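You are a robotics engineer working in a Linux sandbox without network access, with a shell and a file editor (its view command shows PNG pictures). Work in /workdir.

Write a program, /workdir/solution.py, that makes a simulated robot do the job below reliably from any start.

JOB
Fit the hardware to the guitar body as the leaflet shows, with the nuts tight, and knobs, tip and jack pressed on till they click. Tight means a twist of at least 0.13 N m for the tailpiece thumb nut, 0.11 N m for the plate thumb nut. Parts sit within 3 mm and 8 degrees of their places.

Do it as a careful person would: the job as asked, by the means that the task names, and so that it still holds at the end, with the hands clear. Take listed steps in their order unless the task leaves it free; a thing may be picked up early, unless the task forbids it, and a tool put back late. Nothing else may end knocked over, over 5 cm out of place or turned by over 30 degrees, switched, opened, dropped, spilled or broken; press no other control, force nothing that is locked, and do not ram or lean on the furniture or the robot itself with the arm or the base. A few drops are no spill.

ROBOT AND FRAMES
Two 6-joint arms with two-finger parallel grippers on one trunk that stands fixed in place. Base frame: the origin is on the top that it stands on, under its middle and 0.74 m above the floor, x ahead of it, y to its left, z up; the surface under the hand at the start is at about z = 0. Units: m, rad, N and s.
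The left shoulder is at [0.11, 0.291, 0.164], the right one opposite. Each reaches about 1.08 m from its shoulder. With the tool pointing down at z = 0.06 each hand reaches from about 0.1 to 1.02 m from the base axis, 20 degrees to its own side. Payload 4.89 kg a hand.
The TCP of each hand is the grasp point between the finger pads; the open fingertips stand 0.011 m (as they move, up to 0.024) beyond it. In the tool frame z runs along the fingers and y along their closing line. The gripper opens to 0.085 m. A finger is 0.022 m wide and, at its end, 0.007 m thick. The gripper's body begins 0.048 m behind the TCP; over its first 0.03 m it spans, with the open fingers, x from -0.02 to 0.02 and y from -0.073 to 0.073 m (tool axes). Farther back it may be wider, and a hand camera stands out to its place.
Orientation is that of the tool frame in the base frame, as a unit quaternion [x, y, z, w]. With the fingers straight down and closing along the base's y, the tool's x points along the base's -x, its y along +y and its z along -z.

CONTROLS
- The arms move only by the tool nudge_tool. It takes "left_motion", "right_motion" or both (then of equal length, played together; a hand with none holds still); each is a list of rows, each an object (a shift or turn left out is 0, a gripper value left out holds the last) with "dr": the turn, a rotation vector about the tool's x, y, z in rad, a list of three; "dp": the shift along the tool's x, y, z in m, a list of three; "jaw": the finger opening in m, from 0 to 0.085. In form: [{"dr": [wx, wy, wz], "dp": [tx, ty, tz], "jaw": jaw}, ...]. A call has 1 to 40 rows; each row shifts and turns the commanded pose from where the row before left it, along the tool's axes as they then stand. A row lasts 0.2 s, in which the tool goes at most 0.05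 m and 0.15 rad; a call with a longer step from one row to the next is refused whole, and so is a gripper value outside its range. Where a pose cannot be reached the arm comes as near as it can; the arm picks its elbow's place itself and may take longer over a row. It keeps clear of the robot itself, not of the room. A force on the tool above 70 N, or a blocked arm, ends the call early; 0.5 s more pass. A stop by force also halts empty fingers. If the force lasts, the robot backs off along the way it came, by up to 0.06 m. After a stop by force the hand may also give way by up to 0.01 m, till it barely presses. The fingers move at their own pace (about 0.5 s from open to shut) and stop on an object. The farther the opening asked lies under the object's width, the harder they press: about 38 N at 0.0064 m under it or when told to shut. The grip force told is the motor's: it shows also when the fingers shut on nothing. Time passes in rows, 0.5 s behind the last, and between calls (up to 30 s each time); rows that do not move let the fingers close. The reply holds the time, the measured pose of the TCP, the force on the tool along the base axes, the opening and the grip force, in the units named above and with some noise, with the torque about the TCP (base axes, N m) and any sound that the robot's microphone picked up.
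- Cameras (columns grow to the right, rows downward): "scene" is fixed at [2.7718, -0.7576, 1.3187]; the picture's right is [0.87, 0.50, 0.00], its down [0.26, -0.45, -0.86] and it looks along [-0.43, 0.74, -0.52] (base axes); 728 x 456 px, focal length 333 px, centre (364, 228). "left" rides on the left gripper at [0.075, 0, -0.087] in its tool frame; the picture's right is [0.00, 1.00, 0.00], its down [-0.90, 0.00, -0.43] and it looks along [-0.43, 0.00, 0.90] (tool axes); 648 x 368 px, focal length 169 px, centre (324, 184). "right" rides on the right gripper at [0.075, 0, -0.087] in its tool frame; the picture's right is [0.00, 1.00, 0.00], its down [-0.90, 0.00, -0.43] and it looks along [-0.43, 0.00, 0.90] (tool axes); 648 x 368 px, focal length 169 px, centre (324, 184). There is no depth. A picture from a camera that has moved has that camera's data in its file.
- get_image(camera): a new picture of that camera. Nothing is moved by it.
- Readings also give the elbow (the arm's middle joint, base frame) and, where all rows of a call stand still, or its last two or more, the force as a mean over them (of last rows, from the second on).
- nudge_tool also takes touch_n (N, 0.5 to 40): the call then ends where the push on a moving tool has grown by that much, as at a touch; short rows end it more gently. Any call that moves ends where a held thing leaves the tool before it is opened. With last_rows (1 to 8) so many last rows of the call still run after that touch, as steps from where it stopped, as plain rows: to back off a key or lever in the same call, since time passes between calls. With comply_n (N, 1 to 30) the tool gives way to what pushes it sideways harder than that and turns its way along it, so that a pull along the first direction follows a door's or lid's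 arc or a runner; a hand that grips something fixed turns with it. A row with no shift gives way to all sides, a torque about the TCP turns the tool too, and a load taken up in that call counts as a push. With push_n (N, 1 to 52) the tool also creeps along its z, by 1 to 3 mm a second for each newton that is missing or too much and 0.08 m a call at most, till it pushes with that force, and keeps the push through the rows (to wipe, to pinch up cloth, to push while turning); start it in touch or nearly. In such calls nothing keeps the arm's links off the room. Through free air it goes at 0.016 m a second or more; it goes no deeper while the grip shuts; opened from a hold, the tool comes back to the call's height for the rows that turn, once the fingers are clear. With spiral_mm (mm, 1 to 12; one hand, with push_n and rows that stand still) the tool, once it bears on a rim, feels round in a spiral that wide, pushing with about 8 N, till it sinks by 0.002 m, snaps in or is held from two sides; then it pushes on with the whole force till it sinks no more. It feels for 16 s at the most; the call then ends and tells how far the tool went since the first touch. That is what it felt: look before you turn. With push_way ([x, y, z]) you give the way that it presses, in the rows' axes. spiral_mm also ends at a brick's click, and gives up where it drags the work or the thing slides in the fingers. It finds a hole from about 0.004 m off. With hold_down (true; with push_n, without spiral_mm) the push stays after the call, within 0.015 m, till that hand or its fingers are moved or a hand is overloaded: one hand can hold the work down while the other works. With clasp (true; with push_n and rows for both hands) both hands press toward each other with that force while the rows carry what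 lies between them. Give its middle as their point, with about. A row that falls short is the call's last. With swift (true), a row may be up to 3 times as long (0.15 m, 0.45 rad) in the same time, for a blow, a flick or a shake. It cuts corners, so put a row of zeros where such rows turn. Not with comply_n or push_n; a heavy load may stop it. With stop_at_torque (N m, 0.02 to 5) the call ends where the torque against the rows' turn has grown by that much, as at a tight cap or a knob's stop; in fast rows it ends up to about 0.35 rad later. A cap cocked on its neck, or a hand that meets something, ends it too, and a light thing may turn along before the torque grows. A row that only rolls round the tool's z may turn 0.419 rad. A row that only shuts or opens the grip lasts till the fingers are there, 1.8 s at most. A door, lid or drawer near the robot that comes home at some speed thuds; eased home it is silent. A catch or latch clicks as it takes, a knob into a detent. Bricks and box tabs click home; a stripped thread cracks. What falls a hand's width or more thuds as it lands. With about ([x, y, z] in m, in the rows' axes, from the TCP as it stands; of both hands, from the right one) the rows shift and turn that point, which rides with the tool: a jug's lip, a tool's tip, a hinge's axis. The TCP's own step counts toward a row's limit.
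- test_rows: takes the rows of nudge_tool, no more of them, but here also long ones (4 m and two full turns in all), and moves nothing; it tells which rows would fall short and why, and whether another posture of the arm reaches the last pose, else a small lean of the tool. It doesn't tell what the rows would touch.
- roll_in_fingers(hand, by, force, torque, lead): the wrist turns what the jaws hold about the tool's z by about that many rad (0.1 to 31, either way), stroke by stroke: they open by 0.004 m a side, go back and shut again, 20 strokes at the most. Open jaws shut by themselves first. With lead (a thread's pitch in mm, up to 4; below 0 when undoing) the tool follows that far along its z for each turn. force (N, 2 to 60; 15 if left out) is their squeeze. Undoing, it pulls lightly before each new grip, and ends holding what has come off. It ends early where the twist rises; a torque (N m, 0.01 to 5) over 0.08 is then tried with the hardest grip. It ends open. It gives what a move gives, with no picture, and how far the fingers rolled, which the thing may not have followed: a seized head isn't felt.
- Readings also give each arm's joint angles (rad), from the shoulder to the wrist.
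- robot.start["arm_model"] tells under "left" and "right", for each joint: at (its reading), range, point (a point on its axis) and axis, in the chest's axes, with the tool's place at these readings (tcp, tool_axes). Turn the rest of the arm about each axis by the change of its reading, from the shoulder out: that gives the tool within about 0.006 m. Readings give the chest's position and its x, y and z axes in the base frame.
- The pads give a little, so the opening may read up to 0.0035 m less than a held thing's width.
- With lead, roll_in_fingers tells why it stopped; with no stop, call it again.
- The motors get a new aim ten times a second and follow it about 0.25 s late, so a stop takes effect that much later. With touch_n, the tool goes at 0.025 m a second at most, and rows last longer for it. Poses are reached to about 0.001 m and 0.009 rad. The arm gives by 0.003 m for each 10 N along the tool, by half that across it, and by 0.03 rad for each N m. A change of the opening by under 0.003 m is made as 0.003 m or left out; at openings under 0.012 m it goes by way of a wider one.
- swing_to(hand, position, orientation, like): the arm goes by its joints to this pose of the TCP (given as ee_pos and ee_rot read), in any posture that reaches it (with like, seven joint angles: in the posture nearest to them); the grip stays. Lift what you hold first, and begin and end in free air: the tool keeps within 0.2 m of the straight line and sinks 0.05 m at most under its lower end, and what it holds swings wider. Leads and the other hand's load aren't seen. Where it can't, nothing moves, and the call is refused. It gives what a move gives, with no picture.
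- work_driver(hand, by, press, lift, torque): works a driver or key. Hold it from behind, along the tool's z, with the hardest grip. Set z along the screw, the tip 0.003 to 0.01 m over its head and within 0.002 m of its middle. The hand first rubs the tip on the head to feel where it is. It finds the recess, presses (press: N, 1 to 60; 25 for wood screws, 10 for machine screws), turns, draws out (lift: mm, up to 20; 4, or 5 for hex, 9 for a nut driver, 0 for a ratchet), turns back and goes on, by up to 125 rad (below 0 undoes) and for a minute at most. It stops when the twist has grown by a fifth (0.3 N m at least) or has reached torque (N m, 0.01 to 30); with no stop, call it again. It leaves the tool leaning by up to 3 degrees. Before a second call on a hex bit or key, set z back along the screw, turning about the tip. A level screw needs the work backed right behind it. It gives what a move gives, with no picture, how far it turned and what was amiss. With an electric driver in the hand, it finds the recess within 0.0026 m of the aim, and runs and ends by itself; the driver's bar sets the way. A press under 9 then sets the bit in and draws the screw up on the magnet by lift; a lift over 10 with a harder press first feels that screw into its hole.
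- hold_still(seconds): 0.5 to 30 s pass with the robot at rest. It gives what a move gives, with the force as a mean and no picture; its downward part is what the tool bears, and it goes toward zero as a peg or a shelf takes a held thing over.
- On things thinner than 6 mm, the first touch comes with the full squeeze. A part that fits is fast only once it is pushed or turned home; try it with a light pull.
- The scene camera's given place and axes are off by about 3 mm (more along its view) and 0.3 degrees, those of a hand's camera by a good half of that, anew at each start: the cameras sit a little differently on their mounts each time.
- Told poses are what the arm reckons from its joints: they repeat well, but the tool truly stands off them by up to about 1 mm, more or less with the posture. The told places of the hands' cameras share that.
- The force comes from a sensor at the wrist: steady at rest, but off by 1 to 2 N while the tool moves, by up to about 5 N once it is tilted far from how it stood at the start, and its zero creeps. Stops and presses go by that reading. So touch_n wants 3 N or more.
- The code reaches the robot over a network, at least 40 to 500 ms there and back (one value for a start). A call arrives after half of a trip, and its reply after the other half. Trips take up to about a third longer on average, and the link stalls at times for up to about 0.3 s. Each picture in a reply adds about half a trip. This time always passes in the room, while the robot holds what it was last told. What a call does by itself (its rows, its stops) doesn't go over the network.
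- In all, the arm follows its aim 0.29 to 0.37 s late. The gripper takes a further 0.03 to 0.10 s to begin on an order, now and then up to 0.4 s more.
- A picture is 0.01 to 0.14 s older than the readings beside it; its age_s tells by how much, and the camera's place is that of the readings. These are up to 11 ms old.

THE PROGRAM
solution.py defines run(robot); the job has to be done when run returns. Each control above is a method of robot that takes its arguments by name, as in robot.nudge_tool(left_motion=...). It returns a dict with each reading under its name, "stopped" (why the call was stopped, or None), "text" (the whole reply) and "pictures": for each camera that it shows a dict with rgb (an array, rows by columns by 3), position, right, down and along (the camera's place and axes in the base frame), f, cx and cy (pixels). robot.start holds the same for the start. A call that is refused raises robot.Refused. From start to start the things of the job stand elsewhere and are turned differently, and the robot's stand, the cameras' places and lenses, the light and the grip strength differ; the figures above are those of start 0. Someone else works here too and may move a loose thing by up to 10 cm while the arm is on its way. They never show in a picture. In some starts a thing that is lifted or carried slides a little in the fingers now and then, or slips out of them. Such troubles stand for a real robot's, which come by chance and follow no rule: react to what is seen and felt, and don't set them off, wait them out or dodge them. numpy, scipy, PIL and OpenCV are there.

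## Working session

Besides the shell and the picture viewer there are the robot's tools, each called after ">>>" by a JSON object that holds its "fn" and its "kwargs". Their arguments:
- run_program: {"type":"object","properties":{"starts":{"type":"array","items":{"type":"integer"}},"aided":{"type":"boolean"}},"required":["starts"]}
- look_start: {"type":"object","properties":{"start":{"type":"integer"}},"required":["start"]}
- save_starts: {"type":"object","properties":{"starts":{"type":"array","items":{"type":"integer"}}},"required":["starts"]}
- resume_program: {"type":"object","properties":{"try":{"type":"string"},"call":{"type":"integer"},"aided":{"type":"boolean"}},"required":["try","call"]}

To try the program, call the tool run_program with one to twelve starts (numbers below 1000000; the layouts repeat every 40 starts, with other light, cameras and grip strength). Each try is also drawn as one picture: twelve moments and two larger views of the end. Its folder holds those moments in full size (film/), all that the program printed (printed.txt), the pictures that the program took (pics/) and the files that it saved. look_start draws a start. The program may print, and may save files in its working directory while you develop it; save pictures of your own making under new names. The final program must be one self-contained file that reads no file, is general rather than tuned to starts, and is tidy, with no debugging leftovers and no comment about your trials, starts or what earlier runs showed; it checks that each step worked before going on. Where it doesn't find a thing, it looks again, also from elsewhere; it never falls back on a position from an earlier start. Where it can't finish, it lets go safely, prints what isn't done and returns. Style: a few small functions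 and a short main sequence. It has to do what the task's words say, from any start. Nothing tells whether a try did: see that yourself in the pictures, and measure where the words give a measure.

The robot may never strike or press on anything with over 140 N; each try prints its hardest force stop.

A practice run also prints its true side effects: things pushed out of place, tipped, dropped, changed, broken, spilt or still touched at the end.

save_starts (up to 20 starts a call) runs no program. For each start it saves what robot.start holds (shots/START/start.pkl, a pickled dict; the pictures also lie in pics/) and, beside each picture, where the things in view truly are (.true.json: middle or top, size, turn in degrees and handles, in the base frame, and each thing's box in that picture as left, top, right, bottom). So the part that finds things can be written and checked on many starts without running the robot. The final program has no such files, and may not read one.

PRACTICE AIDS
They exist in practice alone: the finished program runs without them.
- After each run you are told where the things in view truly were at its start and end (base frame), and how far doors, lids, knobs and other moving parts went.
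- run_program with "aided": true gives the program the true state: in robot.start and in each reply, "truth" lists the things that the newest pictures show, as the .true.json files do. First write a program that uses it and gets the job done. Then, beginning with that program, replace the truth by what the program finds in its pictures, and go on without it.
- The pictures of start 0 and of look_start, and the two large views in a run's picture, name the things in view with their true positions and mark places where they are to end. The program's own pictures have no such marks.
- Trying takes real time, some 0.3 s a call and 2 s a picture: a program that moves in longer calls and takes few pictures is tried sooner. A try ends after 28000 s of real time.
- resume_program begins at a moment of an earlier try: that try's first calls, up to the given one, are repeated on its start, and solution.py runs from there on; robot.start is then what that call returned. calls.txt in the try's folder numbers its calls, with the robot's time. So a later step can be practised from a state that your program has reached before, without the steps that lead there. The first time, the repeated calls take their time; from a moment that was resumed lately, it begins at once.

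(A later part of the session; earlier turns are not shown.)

```bash
cd /workdir; cat > dev/bundle.py <<'E'
import sys; sys.path.insert(0,'/workdir')
import numpy as np, cv2, pickle
from scipy.spatial.transform import Rotation as Rot
from scipy.optimize import least_squares
from scipy.ndimage import map_coordinates, gaussian_filter
names='nu nw nl bw bl cu cv cw cl ju jv jr pu pw'.split()
g0=np.array([-86.4,18.1,43.5,18.1,43.5,76,96.5,57.7,12,151,-75,6.8,-124.5,27.7])*1e-3
def rect(cu,cv,a,b,n=(6,12)):
    P=[];N=[]
    for s in(1,-1):
        for t in np.linspace(-1,1,n[0])*(a-0.004): P.append([cu+t,cv+s*b,0]);N.append([0,s,0])
        for t in np.linspace(-1,1,n[1])*(b-0.004): P.append([cu+s*a,cv+t,0]);N.append([s,0,0])
    return np.array(P),np.array(N,float)
def model(g):
    parts=[rect(g[0],0,g[1],g[2]),rect(0,0,g[3],g[4]),rect(g[5],g[6],g[7],g[8],(14,4))]
    a=np.arange(12)*np.pi/6; N=np.stack([np.cos(a),np.sin(a),0*a],1); parts.append((N*g[11]+[g[9],g[10],0],N))
    parts.append((np.array([[g[12],t,0] for t in np.linspace(-.022,.022,6)]+[[g[12]-t,s*g[13],0] for s in(1,-1) for t in(.005,.01,.015,.02)]),np.array([[1.,0,0]]*6+[[0,s,0] for s in(1,-1) for t in range(4)])))
    return np.vstack([p for p,n in parts]),np.vstack([n for p,n in parts])
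def cam(c): return np.array(c['position']),np.stack([c['right'],c['down'],c['along']],1)
def pj(X,c,k=0,fs=1):
    x=X[...,:2]/X[...,2:]; x=x*(1+k*(x**2).sum(-1,keepdims=True))
    return x*c['f']*fs+[c['cx']-.5,c['cy']-.5]
def tocam(P,x): return Rot.from_rotvec(x[:3]).apply(P)+x[3:6]
def blue(c):
    im=c['rgb'].astype(float); return gaussian_filter(im[...,2]-im[...,0],0.6)
def edges(c,x,g,w):
    P,N=model(g); X=tocam(P,x); uv=pj(X,c); t=pj(tocam(P+np.cross(N,[0,0,1])*1e-3,x),c)-uv; n=t[:,::-1]*[1,-1]; n/=np.linalg.norm(n,axis=1,keepdims=True)
    n*=np.sign((n*(pj(tocam(P+N*1e-3,x),c)-uv)).sum(1))[:,None]
    s=np.arange(-w-1,w+1.01,.25); Q=uv[:,None]+s[None,:,None]*n[:,None]
    pr=map_coordinates(c['B'],[Q[...,1],Q[...,0]],order=3,prefilter=False); d=pr[:,8:]-pr[:,:-8]; s=s[4:-4]
    k=np.clip(d.argmax(1),1,len(s)-2); i=np.arange(len(P)); a,b,e=d[i,k-1],d[i,k],d[i,k+1]
    off=s[k]+.25*np.clip(.5*(a-e)/(a-2*b+e-1e-9),-1,1)
    ok=(X[:,2]>.02)&(uv[:,0]>4)&(uv[:,0]<643)&(uv[:,1]>4)&(uv[:,1]<200)&(b>20)&(abs(off)<w-.3)
    return np.where(ok)[0],(uv+off[:,None]*n)[ok],n[ok]
def pnp(c,x,g):
    for w in(5,3,2,2):
        i,q,n=edges(c,x,g,w); P=model(g)[0][i]; x0=x
        r=least_squares(lambda x:np.r_[((pj(tocam(P,x),c)-q)*n).sum(1),(x-x0)*[3,3,3,30,30,30]],x,loss='cauchy',f_scale=.3,x_scale=[1,1,1,.1,.1,.1]); x=r.x
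    return x,(i,q,n),r.fun[:-6]
def load(run):
    from scipy.ndimage import spline_filter
    V=[c for c in pickle.load(open(run+'/shots.pkl','rb')) if c['name']=='body']
    t=[t for t in V[0]['truth'] if t['name']=='bare guitar body'][0]
    Rb=Rot.from_euler('z',t['yaw'],degrees=True).as_matrix(); pb=np.r_[t['centre'][:2],0.04]+Rb@[0.0235,0.001,0]
    for c in V:
        c['B']=spline_filter(blue(c)); p,R=cam(c); c['x']=np.r_[Rot.from_matrix(R.T@Rb).as_rotvec(),R.T@(pb-p)]
    return V,pb,Rb
if __name__=='__main__':
  for run in sys.argv[1:]:
    V,pb,Rb=load(run); g=g0
    for it in range(2):
        for c in V: c['x'],c['e'],r=pnp(c,c['x'],g)
        def res(z):
            g=np.r_[g0[0],z[:13]]; P=model(g)[0]
            return np.concatenate([((pj(tocam(P[c['e'][0]],z[15+6*j:21+6*j]),c,z[13],z[14])-c['e'][1])*c['e'][2]).sum(1) for j,c in enumerate(V)])
        z=np.r_[g[1:],0,1,np.concatenate([c['x'] for c in V])]
        r=least_squares(res,z,loss='cauchy',f_scale=.3,x_scale='jac',max_nfev=15); z=r.x; g=np.r_[g0[0],z[:13]]
        for j,c in enumerate(V): c['x']=z[15+6*j:21+6*j]
    print(run,'rms',np.median(abs(r.fun))*1.48,len(r.fun),'k',z[13],'fs',z[14]); print(dict(zip(names,np.round(g*1e3,2).tolist())))
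    # hand-eye: true camera = told camera * (rot, shift); scale of the model
    def he(y,V=V):
        out=[]
        for c in V:
            p,R=cam(c); Rt=R@Rot.from_rotvec(y[:3]).as_matrix(); pt=p+R@y[3:6]
            Rb=Rot.from_rotvec(y[6:9]).as_matrix(); Rc=Rot.from_rotvec(c['x'][:3]).as_matrix()
            pc=y[9:12]-Rb@Rc.T@c['x'][3:]*y[12]
            out.append(np.r_[(pc-pt)*1e3,Rot.from_matrix(Rb@Rc.T@Rt.T).as_rotvec()*150])
        return np.concatenate(out)
    r=least_squares(he,np.r_[np.zeros(6),Rot.from_matrix(Rb).as_rotvec(),pb,1],loss='soft_l1',f_scale=.3,x_scale='jac'); y=r.x
    print('mount rot deg',np.degrees(y[:3]).round(2),'shift mm',(y[3:6]*1e3).round(2),'body',np.degrees(y[6:9]).round(2),y[9:12].round(4),'scale',y[12].round(4))
    if len(sys.argv)==2: print(r.fun.reshape(-1,6).round(2))
    else: print(r.fun.reshape(-1,6).std(0).round(2))
    pickle.dump((V,y,g),open('dev/'+run.split('/')[1]+'.pkl','wb'))
E
python3 dev/bundle.py runs/012_start24; python3 dev/bundle.py runs/012_start33 runs/012_start32
```

```text
runs/012_start24 rms 0.1333654611402236 1444 k -0.0006351380285253855 fs 0.9990482912284198
{'nu': -86.4, 'nw': 18.12, 'nl': 43.68, 'bw': 18.1, 'bl': 43.69, 'cu': 76.18, 'cv': 97.35, 'cw': 57.73, 'cl': 12.26, 'ju': 151.98, 'jv': -75.8, 'jr': 6.86, 'pu': -124.93, 'pw': 27.96}
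mount rot deg [-0.38 -0.15  0.13] shift mm [-0.57 -2.28  2.4 ] body [8.000e-02 3.000e-02 8.996e+01] [0.619  0.1957 0.0421] scale 0.9905
[[ 0.13  0.27 -0.1  -0.15  0.14 -0.05]
 [-0.21 -0.02  0.44  0.05 -0.08  0.1 ]
 [ 0.85  0.52 -0.04 -0.21  0.59 -0.03]
 [-1.02 -0.04 -0.07  0.08 -0.59  0.06]
 [ 0.73 -0.42  0.01  0.34  0.85 -0.18]
 [ 0.53 -1.06 -0.35  1.74  0.79  0.13]
 [-0.08  0.02 -0.03  0.03  0.01 -0.12]
 [ 0.28  0.47 -0.29 -0.23 -0.04  0.26]
 [ 0.41 -0.43 -0.62  0.07  0.76 -0.29]
 [-2.79  0.38  0.12 -0.1  -1.44 -0.04]
 [ 0.02 -0.44  0.15  0.1   0.54  0.2 ]
 [-1.38 -0.1  -0.86 -0.36 -2.54 -0.19]
 [ 0.58  0.52  0.01  0.02  0.09 -0.03]
 [-0.51 -0.37 -1.01 -0.38 -1.8  -0.15]
 [ 0.92  0.11  0.42  0.08  0.95 -0.18]
 [ 0.83  0.36  0.48  0.08  1.11 -0.03]
 [-0.18 -0.2  -0.24  0.29 -0.47 -0.03]
 [-0.22  0.35  0.19 -0.19  0.59  0.22]
 [-0.59  0.07  0.81 -0.44 -0.59  0.62]
 [-0.51 -0.75  0.39  0.92 -0.17 -0.1 ]]
runs/012_start33 rms 0.1610605198419897 1442 k -0.00040682278368087295 fs 1.0005093735940258
{'nu': -86.4, 'nw': 18.09, 'nl': 43.56, 'bw': 18.05, 'bl': 43.64, 'cu': 76.32, 'cv': 97.33, 'cw': 57.79, 'cl': 12.21, 'ju': 152.03, 'jv': -75.34, 'jr': 6.72, 'pu': -125.0, 'pw': 27.94}
mount rot deg [-0.43 -0.05  0.17] shift mm [-0.79 -0.68 -5.23] body [ 1.000e-02 -5.000e-02  9.258e+01] [0.5659 0.1962 0.047 ] scale 0.9899
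[1.26 0.6  0.38 0.54 1.06 0.29]
runs/012_start32 rms 0.1156619552989194 1438 k -0.0003374294561613603 fs 0.9998940251880588
{'nu': -86.4, 'nw': 18.16, 'nl': 43.75, 'bw': 18.18, 'bl': 43.81, 'cu': 76.55, 'cv': 97.45, 'cw': 58.15, 'cl': 12.36, 'ju': 152.06, 'jv': -75.71, 'jr': 7.01, 'pu': -124.86, 'pw': 27.99}
mount rot deg [-0.27 -0.23  0.19] shift mm [ 1.76 -1.69  2.49] body [-0.09  0.   89.84] [0.617  0.2454 0.044 ] scale 0.9889
[0.79 0.44 0.42 0.47 0.74 0.2 ]
```

```bash
cd /workdir; cat > dev/bundle2.py <<'E'
import sys; sys.path.insert(0,'/workdir/dev')
from bundle import *
np.set_printoptions(suppress=True,linewidth=200)
for name in sys.argv[1:]:
    V,y,g=pickle.load(open(f'dev/{name}.pkl','rb')); n=len(V)
    def res(z,free):
        g=z[12:26]; P=model(g)[0]; W=Rot.from_rotvec(z[6:9]).apply(P)+z[9:12]; out=[]
        for j,c in enumerate(V):
            p,R=cam(c); Rt=R@Rot.from_rotvec(z[:3]).as_matrix(); pt=p+R@z[3:6]
            if free: pt=pt+z[26+3*j:29+3*j]
            out.append(((pj((W[c['e'][0]]-pt)@Rt,c)-c['e'][1])*c['e'][2]).sum(1))
        if free: out.append(z[26:]*400)
        return np.concatenate(out)
    for free in (0,1):
        z=np.r_[y[:12],g*.99,np.zeros(3*n*free)]
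        r=least_squares(res,z,args=(free,),loss='soft_l1',f_scale=.3,x_scale='jac',max_nfev=25); z=r.x
        print(name,free,'rms',round(np.median(abs(r.fun))*1.48,3),'mount',np.degrees(z[:3]).round(2),(z[3:6]*1e3).round(2),'body',np.degrees(z[6:9]).round(2),z[9:12].round(4))
        print('  ',dict(zip(names,np.round(z[12:26]*1e3,2).tolist())))
    print((z[26:].reshape(-1,3)*1e3).round(2).T)
E
python3 dev/bundle2.py 012_start24 012_start33 012_start32
```

```text
012_start24 0 rms 0.226 mount [-0.23 -0.08  0.06] [-0.73 -1.04  0.17] body [-0.05 -0.04 90.05] [0.6192 0.1955 0.0436]
   {'nu': -85.92, 'nw': 18.0, 'nl': 43.39, 'bw': 18.02, 'bl': 43.47, 'cu': 76.02, 'cv': 96.87, 'cw': 57.64, 'cl': 12.27, 'ju': 150.79, 'jv': -75.24, 'jr': 6.79, 'pu': -124.2, 'pw': 27.8}
012_start24 1 rms 0.152 mount [-0.26 -0.02  0.  ] [-0.89 -1.13  0.32] body [-0.06 -0.08 90.14] [0.6192 0.1956 0.0436]
   {'nu': -85.86, 'nw': 17.99, 'nl': 43.37, 'bw': 17.99, 'bl': 43.38, 'cu': 76.01, 'cv': 96.73, 'cw': 57.64, 'cl': 12.22, 'ju': 150.66, 'jv': -75.25, 'jr': 6.78, 'pu': -124.12, 'pw': 27.78}
[[ 0.02 -0.05  0.19 -0.01 -0.1   0.15  0.09  0.07 -0.25  0.09 -0.42  0.04  0.17 -0.    0.13  0.11 -0.13 -0.19  0.07 -0.03]
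 [-0.12 -0.09  0.07 -0.16  0.04  0.22 -0.11  0.05 -0.14 -0.09  0.07 -0.31  0.03  0.    0.16  0.11 -0.06  0.3   0.04 -0.02]
 [ 0.06  0.15  0.   -0.06  0.14  0.3  -0.34 -0.35 -0.64  0.51  0.07 -0.09 -0.05 -0.01  0.01  0.04  0.09  0.06  0.05 -0.04]]
012_start33 0 rms 0.26 mount [-0.16  0.1  -0.  ] [-1.38 -1.2  -2.9 ] body [-0.06 -0.03 92.8 ] [0.5664 0.196  0.0439]
   {'nu': -85.87, 'nw': 17.98, 'nl': 43.25, 'bw': 17.98, 'bl': 43.35, 'cu': 75.99, 'cv': 96.76, 'cw': 57.54, 'cl': 12.2, 'ju': 150.74, 'jv': -75.13, 'jr': 6.65, 'pu': -124.19, 'pw': 27.74}
012_start33 1 rms 0.182 mount [-0.22  0.12 -0.08] [-1.36 -1.38 -2.72] body [-0.11 -0.08 92.89] [0.5663 0.1961 0.0439]
   {'nu': -85.73, 'nw': 17.93, 'nl': 43.19, 'bw': 17.92, 'bl': 43.25, 'cu': 76.06, 'cv': 96.56, 'cw': 57.58, 'cl': 12.15, 'ju': 150.45, 'jv': -75.15, 'jr': 6.61, 'pu': -124.0, 'pw': 27.71}
[[ 0.09  0.1  -0.06  0.19 -0.03  0.   -0.01  0.34 -0.68 -0.31 -0.19  0.04  0.48  0.03  0.24  0.06 -0.15 -0.26 -0.03  0.05]
 [-0.02 -0.21  0.15  0.04  0.2   0.18 -0.19 -0.07 -0.05 -0.02 -0.02  0.03 -0.04  0.03 -0.    0.13 -0.26 -0.14  0.33 -0.04]
 [ 0.17 -0.06 -0.07 -0.14  0.14  0.47 -0.24 -0.26 -0.83  0.98 -0.01 -0.05 -0.26 -0.11 -0.11  0.02  0.15  0.17  0.25 -0.05]]
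012_start32 0 rms 0.199 mount [-0.13 -0.15  0.08] [ 1.51 -1.41  2.19] body [-0.07 -0.02 89.97] [0.6172 0.2454 0.0434]
   {'nu': -85.93, 'nw': 18.04, 'nl': 43.5, 'bw': 18.1, 'bl': 43.57, 'cu': 76.06, 'cv': 96.96, 'cw': 57.75, 'cl': 12.32, 'ju': 150.84, 'jv': -74.97, 'jr': 7.02, 'pu': -124.15, 'pw': 27.84}
012_start32 1 rms 0.132 mount [-0.2  -0.11  0.03] [ 1.42 -1.65  2.33] body [-0.09 -0.08 90.04] [0.6171 0.2454 0.0434]
   {'nu': -85.84, 'nw': 18.04, 'nl': 43.46, 'bw': 18.05, 'bl': 43.47, 'cu': 76.09, 'cv': 96.78, 'cw': 57.79, 'cl': 12.29, 'ju': 150.71, 'jv': -75.04, 'jr': 6.93, 'pu': -124.04, 'pw': 27.82}
[[ 0.01 -0.01 -0.07 -0.16  0.07  0.06 -0.08  0.33 -0.33 -0.11 -0.2   0.13  0.23  0.02  0.09  0.06 -0.   -0.07  0.11 -0.06]
 [-0.02 -0.11  0.02  0.03  0.01  0.16  0.05 -0.04  0.02 -0.03 -0.27 -0.06  0.01  0.09  0.12  0.09 -0.32  0.08  0.26 -0.12]
 [ 0.08  0.17  0.01 -0.   -0.08  0.04 -0.25 -0.39 -0.49  0.66 -0.15 -0.05  0.12  0.11 -0.01  0.04  0.39 -0.15  0.18 -0.15]]
```

```bash
cd /workdir && ls && ls dev runs && cat mlib.py && cat vlib.py
```

```text
__pycache__
dev
mlib.py
pics
runs
shots
solution.py
start0
vlib.py
dev:
012_start24.pkl
012_start32.pkl
012_start33.pkl
bundle.py
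bundle2.py
leaflet.png
m0.png
m1.png
m2.png
m3.png
m4.png
mont.py
mosaic.py
show.py
summ.py
summ.txt
v.png

runs:
002_start1
004_start0
005_start0
006_start0
007_start0
008_start0
009_start0
010_start1
010_start10
010_start25
010_start5
011_start0
012_start24
012_start32
012_start33
import numpy as np, time, pickle
from scipy.spatial.transform import Rotation as Rot
DOWN=np.diag([-1.,1.,-1.])
def Rz(a): return Rot.from_rotvec([0,0,a]).as_matrix()
def Ry(a): return Rot.from_rotvec([0,a,0]).as_matrix()
def Rx(a): return Rot.from_rotvec([a,0,0]).as_matrix()
def down(yaw=0): return Rz(np.radians(yaw))@DOWN
class Arm:
    def __init__(s,robot,name):
        s.robot=robot; s.n=name; s.take(robot.start); s.shots=[]; s.sync(); s.verbose=True
    def sync(s): s.cp,s.cR=s.p.copy(),s.R.copy()
    def take(s,r):
        s.r=r; s.p=np.array(r[s.n+'_ee_pos']); s.R=Rot.from_quat(r[s.n+'_ee_rot']).as_matrix()
        s.f=np.array(r[s.n+'_contact_force']); s.w=r[s.n+'_width']; s.q=r[s.n+'_joint angles']; s.tq=np.array(r[s.n+'_torque'])
    def rows(s,p,R,step=0.045,turn=0.14,n=1):
        p0,R0=s.cp,s.cR
        p=np.array(p,float)
        rv=Rot.from_matrix(R0.T@R).as_rotvec()
        if np.linalg.norm(rv[:2])<0.02*abs(rv[2]): turn=max(turn,0.14)
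        n=int(max(n,np.ceil(np.linalg.norm(p-p0)/step),np.ceil(np.linalg.norm(rv)/turn)))
        out=[]; Rc=R0
        for i in range(n):
            out.append({'dp':(Rc.T@(p-p0)/n).tolist(),'dr':(rv/n).tolist()})
            Rc=Rc@Rot.from_rotvec(rv/n).as_matrix()
        s.cp,s.cR=p,R
        return out
    def call(s,rows,**k):
        for i in range(0,len(rows),40):
            r=s.robot.nudge_tool(**{s.n+'_motion':rows[i:i+40]},**k); s.take(r)
            if r['stopped']: s.sync(); break
        if k: s.sync()
        return r
    def say(s,tag=''):
        r=s.r
        extra=[l for l in r['text'].split('\n') if not any(l.startswith(k) for k in ('time','left_','right_','chest','left joints','right joints'))]
        print(tag,s.n[0],s.p,np.round(np.degrees(Rot.from_matrix(s.R@DOWN.T).as_rotvec()),1),'f',s.f,'tq',s.tq,'w',s.w,'g',r[s.n+'_grip_force'],'t',r['time'],r['stopped'] or '',extra or '')
    def move(s,p,R=None,jaw=None,step=0.045,turn=0.14,**k):
        R=s.cR if R is None else R
        rows=s.rows(p,R,step,turn)
        if jaw is not None: rows[0]['jaw']=jaw
        r=s.call(rows,**k)
        if s.verbose: s.say('move')
        return r
    def jaw(s,w):
        s.call([{'jaw':w}])
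        if s.verbose: s.say('jaw')
    def shot(s,name=None):
        r=s.robot.get_image(camera=s.n); s.last=r
        d=dict(r['pictures'][s.n]); d['p']=s.p; d['R']=s.R; d['w']=s.w; d['q']=s.q; d['truth']=r.get('truth'); d['name']=name; d['hand']=s.n
        s.shots.append(d)
        return d
def both(L,pl,Rl,R,pr,Rr):
    a=L.rows(pl,Rl); b=R.rows(pr,Rr)
    n=max(len(a),len(b)); a+=[{}]*(n-len(a)); b+=[{}]*(n-len(b))
    r=L.robot.nudge_tool(left_motion=a,right_motion=b); L.take(r); R.take(r)
    if r['stopped'] or 'short' in r['text']: L.say('both'); R.say('both')
import numpy as np, cv2
def ray(c,u,v):
    return np.array(c['along'])+np.array(c['right'])*(u-c['cx'])/c['f']+np.array(c['down'])*(v-c['cy'])/c['f']
def onz(c,u,v,z):
    d=ray(c,u,v); o=np.array(c['position']); return o+d*(z-o[2])/d[2]
def proj(c,P):
    d=np.asarray(P)-np.array(c['position']); w=d@c['along']
    return np.stack([c['cx']+c['f']*(d@c['right'])/w, c['cy']+c['f']*(d@c['down'])/w],-1)
def tri(obs):
    A=np.zeros((3,3)); b=np.zeros(3)
    for c,u,v in obs:
        d=ray(c,u,v); d/=np.linalg.norm(d); M=np.eye(3)-np.outer(d,d); A+=M; b+=M@np.array(c['position'])
    return np.linalg.solve(A,b)
def warp(c,O,ex,ey,nx,ny,interp=cv2.INTER_CUBIC):
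    j,i=np.meshgrid(np.arange(nx),np.arange(ny))
    P=np.array(O)+j[...,None]*np.array(ex)+i[...,None]*np.array(ey)
    uv=proj(c,P).astype(np.float32)-0.5
    return cv2.remap(c['rgb'],uv[...,0],uv[...,1],interp)
```

```bash
cd /workdir && cat solution.py && cat dev/show.py && cat dev/bundle2.py && cat dev/summ.txt | head -60
```

```text
import sys; sys.path.insert(0,'/workdir')
from mlib import *
def run(robot):
    L=Arm(robot,'left'); R=Arm(robot,'right'); L.verbose=False
    both(L,[L.p[0],L.p[1],0.38],DOWN,R,[0.5,-0.4,0.36],DOWN)
    L.move([0.42,0.22,0.40],Ry(0.3)@DOWN); c=L.shot('over')
    b=np.array([t for t in c['truth'] if t['name']=='bare guitar body'][0]['centre']); b[2]=0
    def view(dx,dy,z,yaw,tilt=0):
        Q=down(yaw)@Ry(np.radians(tilt))
        L.move(b+[dx,dy,z],Q); L.call([{}]); L.shot('body')
    L.move(b+[0,0,0.3],DOWN)
    for yaw in (0,-80,0,80,160):
        view(-0.01,0.03,0.14,yaw)
    for a in ((0,-0.05,0.11,90),(0,0.06,0.09,90),(-0.08,0.09,0.09,90),(0.03,0.12,0.09,90),(0.0,0.0,0.2,45),(0.03,0.1,0.09,0),(-0.06,0.1,0.08,0),(-0.06,0.01,0.08,0),(-0.06,0.16,0.08,0),(0.04,0.04,0.08,0),(0.04,-0.06,0.1,0),(0.0,0.04,0.13,0,25),(0.0,0.04,0.13,0,-20),(0.0,0.05,0.09,-90),(0.0,-0.03,0.09,-90)):
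        view(*a)
    for w in (0.06,0.04,0.025,0.015,0.0):
        L.jaw(w); L.shot('jaw')
    pickle.dump(L.shots+R.shots,open('shots.pkl','wb'))
import pickle,cv2,numpy as np,sys
s=pickle.load(open(sys.argv[1],'rb')); idx=eval(sys.argv[2]); k=float(sys.argv[3]); cols=int(sys.argv[4])
crop=eval(sys.argv[5]) if len(sys.argv)>5 else (0,648,0,260)
ims=[]
for i in idx:
    im=cv2.resize(s[i]['rgb'][crop[2]:crop[3],crop[0]:crop[1],::-1],None,fx=k,fy=k,interpolation=cv2.INTER_CUBIC)
    cv2.putText(im,f"{i} {s[i].get('name')}",(5,20),0,0.6,(0,255,255),2); ims.append(im)
while len(ims)%cols: ims.append(ims[0]*0)
cv2.imwrite('dev/v.png',np.vstack([np.hstack(ims[i:i+cols]) for i in range(0,len(ims),cols)]))
import sys; sys.path.insert(0,'/workdir/dev')
from bundle import *
np.set_printoptions(suppress=True,linewidth=200)
for name in sys.argv[1:]:
    V,y,g=pickle.load(open(f'dev/{name}.pkl','rb')); n=len(V)
    def res(z,free):
        g=z[12:26]; P=model(g)[0]; W=Rot.from_rotvec(z[6:9]).apply(P)+z[9:12]; out=[]
        for j,c in enumerate(V):
            p,R=cam(c); Rt=R@Rot.from_rotvec(z[:3]).as_matrix(); pt=p+R@z[3:6]
            if free: pt=pt+z[26+3*j:29+3*j]
            out.append(((pj((W[c['e'][0]]-pt)@Rt,c)-c['e'][1])*c['e'][2]).sum(1))
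        if free: out.append(z[26:]*400)
        return np.concatenate(out)
    for free in (0,1):
        z=np.r_[y[:12],g*.99,np.zeros(3*n*free)]
        r=least_squares(res,z,args=(free,),loss='soft_l1',f_scale=.3,x_scale='jac',max_nfev=25); z=r.x
        print(name,free,'rms',round(np.median(abs(r.fun))*1.48,3),'mount',np.degrees(z[:3]).round(2),(z[3:6]*1e3).round(2),'body',np.degrees(z[6:9]).round(2),z[9:12].round(4))
        print('  ',dict(zip(names,np.round(z[12:26]*1e3,2).tolist())))
    print((z[26:].reshape(-1,3)*1e3).round(2).T)
== start 0 [0.3882, 0.4041, 0.3549] [0.3862, 0.0404, 0.3339] [-0.0, -0.0002, 0.1639] [ 2.7718 -0.7576  1.3187] 168.7
    bare guitar body [0.562, 0.27, 0.034] [0.454, 0.332, 0.069] 90.0 0 
    barrel jack [0.444, 0.713, 0.02] [0.021, 0.021, 0.021] 175.0 0 
    black pickup [0.623, -0.038, 0.023] [0.035, 0.086, 0.028] 179.0 0 
    control plate [0.57, 0.558, 0.024] [0.174, 0.034, 0.03] -180.0 0 
    cream pickup [0.733, -0.029, 0.023] [0.035, 0.086, 0.028] 180.0 0 
    guitar bridge [0.718, -0.131, 0.016] [0.014, 0.092, 0.014] -102.0 0 
    guitar knob [0.496, 0.634, 0.018] [0.02, 0.02, 0.017] -9.0 0 
    guitar knob [0.558, 0.607, 0.018] [0.02, 0.02, 0.017] 62.0 0 
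    guitar knob [0.641, 0.64, 0.018] [0.02, 0.02, 0.017] 74.0 0 
    pickup ring [0.449, -0.035, 0.013] [0.05, 0.101, 0.008] 179.0 0 
    pickup ring [0.535, -0.037, 0.013] [0.05, 0.101, 0.008] 179.0 0 
    plate thumb nut [0.563, 0.696, 0.014] [0.016, 0.016, 0.01] -145.0 0 
    plate thumb nut [0.597, 0.622, 0.014] [0.016, 0.016, 0.01] 90.0 0 
    tailpiece [0.529, -0.118, 0.016] [0.018, 0.106, 0.013] -84.0 0 
    tailpiece thumb nut [0.704, 0.591, 0.015] [0.019, 0.019, 0.011] 14.0 0 
    tailpiece thumb nut [0.725, 0.633, 0.015] [0.019, 0.019, 0.011] 3.0 0 
== start 1 [0.2679, 0.3912, 0.3023] [0.6531, -0.2813, 0.2712] [0.0, 0.0, 0.1639] [ 3.3751 -0.7925  0.9381] 168.7
    bare guitar body [0.602, 0.179, 0.034] [0.454, 0.332, 0.069] 91.0 0 
    black pickup [0.67, -0.121, 0.023] [0.035, 0.086, 0.028] 20.0 0 
    blue jack plug [0.29, 0.546, 0.016] [0.014, 0.014, 0.072] 1.0 90 
    control plate [0.62, 0.458, 0.024] [0.174, 0.034, 0.03] 180.0 0 
    cream pickup [0.72, -0.282, 0.021] [0.035, 0.086, 0.028] 166.0 10 
    green parts board [0.62, -0.178, 0.005] [0.19, 0.33, 0.009] 91.0 0 
    guitar bridge [0.785, -0.26, 0.016] [0.014, 0.092, 0.014] 19.0 0 
    guitar knob [0.541, 0.522, 0.018] [0.02, 0.02, 0.017] 90.0 0 
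    guitar knob [0.594, 0.522, 0.018] [0.02, 0.02, 0.017] 90.0 0 
    guitar knob [0.598, 0.564, 0.018] [0.02, 0.02, 0.017] -168.0 0 
    pickup ring [0.497, -0.145, 0.013] [0.05, 0.101, 0.008] -179.0 0 
    pickup ring [0.583, -0.143, 0.013] [0.05, 0.101, 0.008] -179.0 0 
    pink jack plug [0.25, 0.546, 0.016] [0.014, 0.014, 0.072] 178.0 90 
    tailpiece [0.529, -0.218, 0.016] [0.018, 0.106, 0.013] 91.0 0 
    tailpiece thumb nut [0.7, 0.58, 0.015] [0.019, 0.019, 0.011] 90.0 0 
    tailpiece thumb nut [0.766, 0.481, 0.015] [0.019, 0.019, 0.011] 28.0 0 
== start 2 [0.3293, 0.4548, 0.2683] [0.3843, 0.053, 0.293] [0.0, 0.0, 0.164] [ 2.1697 -0.9286  1.4254] 168.7
    bare guitar body [0.557, 0.274, 0.034] [0.454, 0.332, 0.069] 91.0 0 
    barrel jack [0.453, 0.706, 0.02] [0.021, 0.021, 0.021] 91.0 0 
    black pickup [0.622, -0.039, 0.023] [0.035, 0.086, 0.028] 180.0 0 
    bridge collar [0.577, 0.616, 0.013] [0.015, 0.015, 0.008] 80.0 0 
    bridge collar [0.683, 0.703, 0.013] [0.015, 0.015, 0.008] -77.0 0 
    control plate [0.57, 0.558, 0.024] [0.174, 0.034, 0.03] 180.0 0 
    cream pickup [0.74, -0.018, 0.022] [0.035, 0.086, 0.028] 158.0 17 
    guitar bridge [0.634, -0.179, 0.014] [0.014, 0.092, 0.014] 64.0 16 
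    guitar knob [0.633, 0.611, 0.018] [0.02, 0.02, 0.017] 3.0 0 
    pickup ring [0.423, -0.045, 0.013] [0.05, 0.101, 0.008] -70.0 0 
    pickup ring [0.534, -0.039, 0.013] [0.05, 0.101, 0.008] -180.0 0 
    plate thumb nut [0.614, 0.649, 0.014] [0.016, 0.016, 0.01] 99.0 0 
    plate thumb nut [0.694, 0.568, 0.014] [0.016, 0.016, 0.01] 155.0 0 
    tailpiece [0.519, -0.165, 0.016] [0.018, 0.106, 0.013] -101.0 0 
    tailpiece thumb nut [0.667, 0.666, 0.015] [0.019, 0.019, 0.011] 70.0 0 
    tailpiece thumb nut [0.717, 0.627, 0.015] [0.019, 0.019, 0.011] 168.0 0 
== start 3 [0.4101, 0.5554, 0.3298] [0.6534, -0.282, 0.2719] [-0.0002, -0.0001, 0.1639] [ 2.276  -0.8888  1.6082] 168.7
    bare guitar body [0.618, 0.225, 0.034] [0.454, 0.332, 0.069] 91.0 0 
    barrel jack [0.773, 0.489, 0.02] [0.021, 0.021, 0.021] 54.0 0 
    black pickup [0.672, -0.107, 0.023] [0.035, 0.086, 0.028] -111.0 0 
    control plate [0.62, 0.508, 0.024] [0.174, 0.034, 0.03] 180.0 0 
    cream pickup [0.781, -0.108, 0.023] [0.035, 0.086, 0.028] -104.0 0 
    green band t-shirt [0.461, -0.394, 0.046] None None None {'corners': [[0.381, -0.489, 0.005], [0.507, -0.512, 0.01], [0.548, -0.307, 0.067], [0.366, -0.292, 0.015]], 'top_z': 0.141, 'own_corners': [[0.363, -0.351, 0.002], [0.395, -0.37, 0.001], [0.365, -0.434, 0.03], [0.365, -0.419, 0.004]], 'lies_open': 0.13, 'neck': [0.52, -0.415, 0.079]}
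    green parts board [0.62, -0.125, 0.005] [0.19, 0.33, 0.009] 90.0 0 
    guitar bridge [0.754, -0.049, 0.016] [0.014, 0.092, 0.014] -86.0 0 
```

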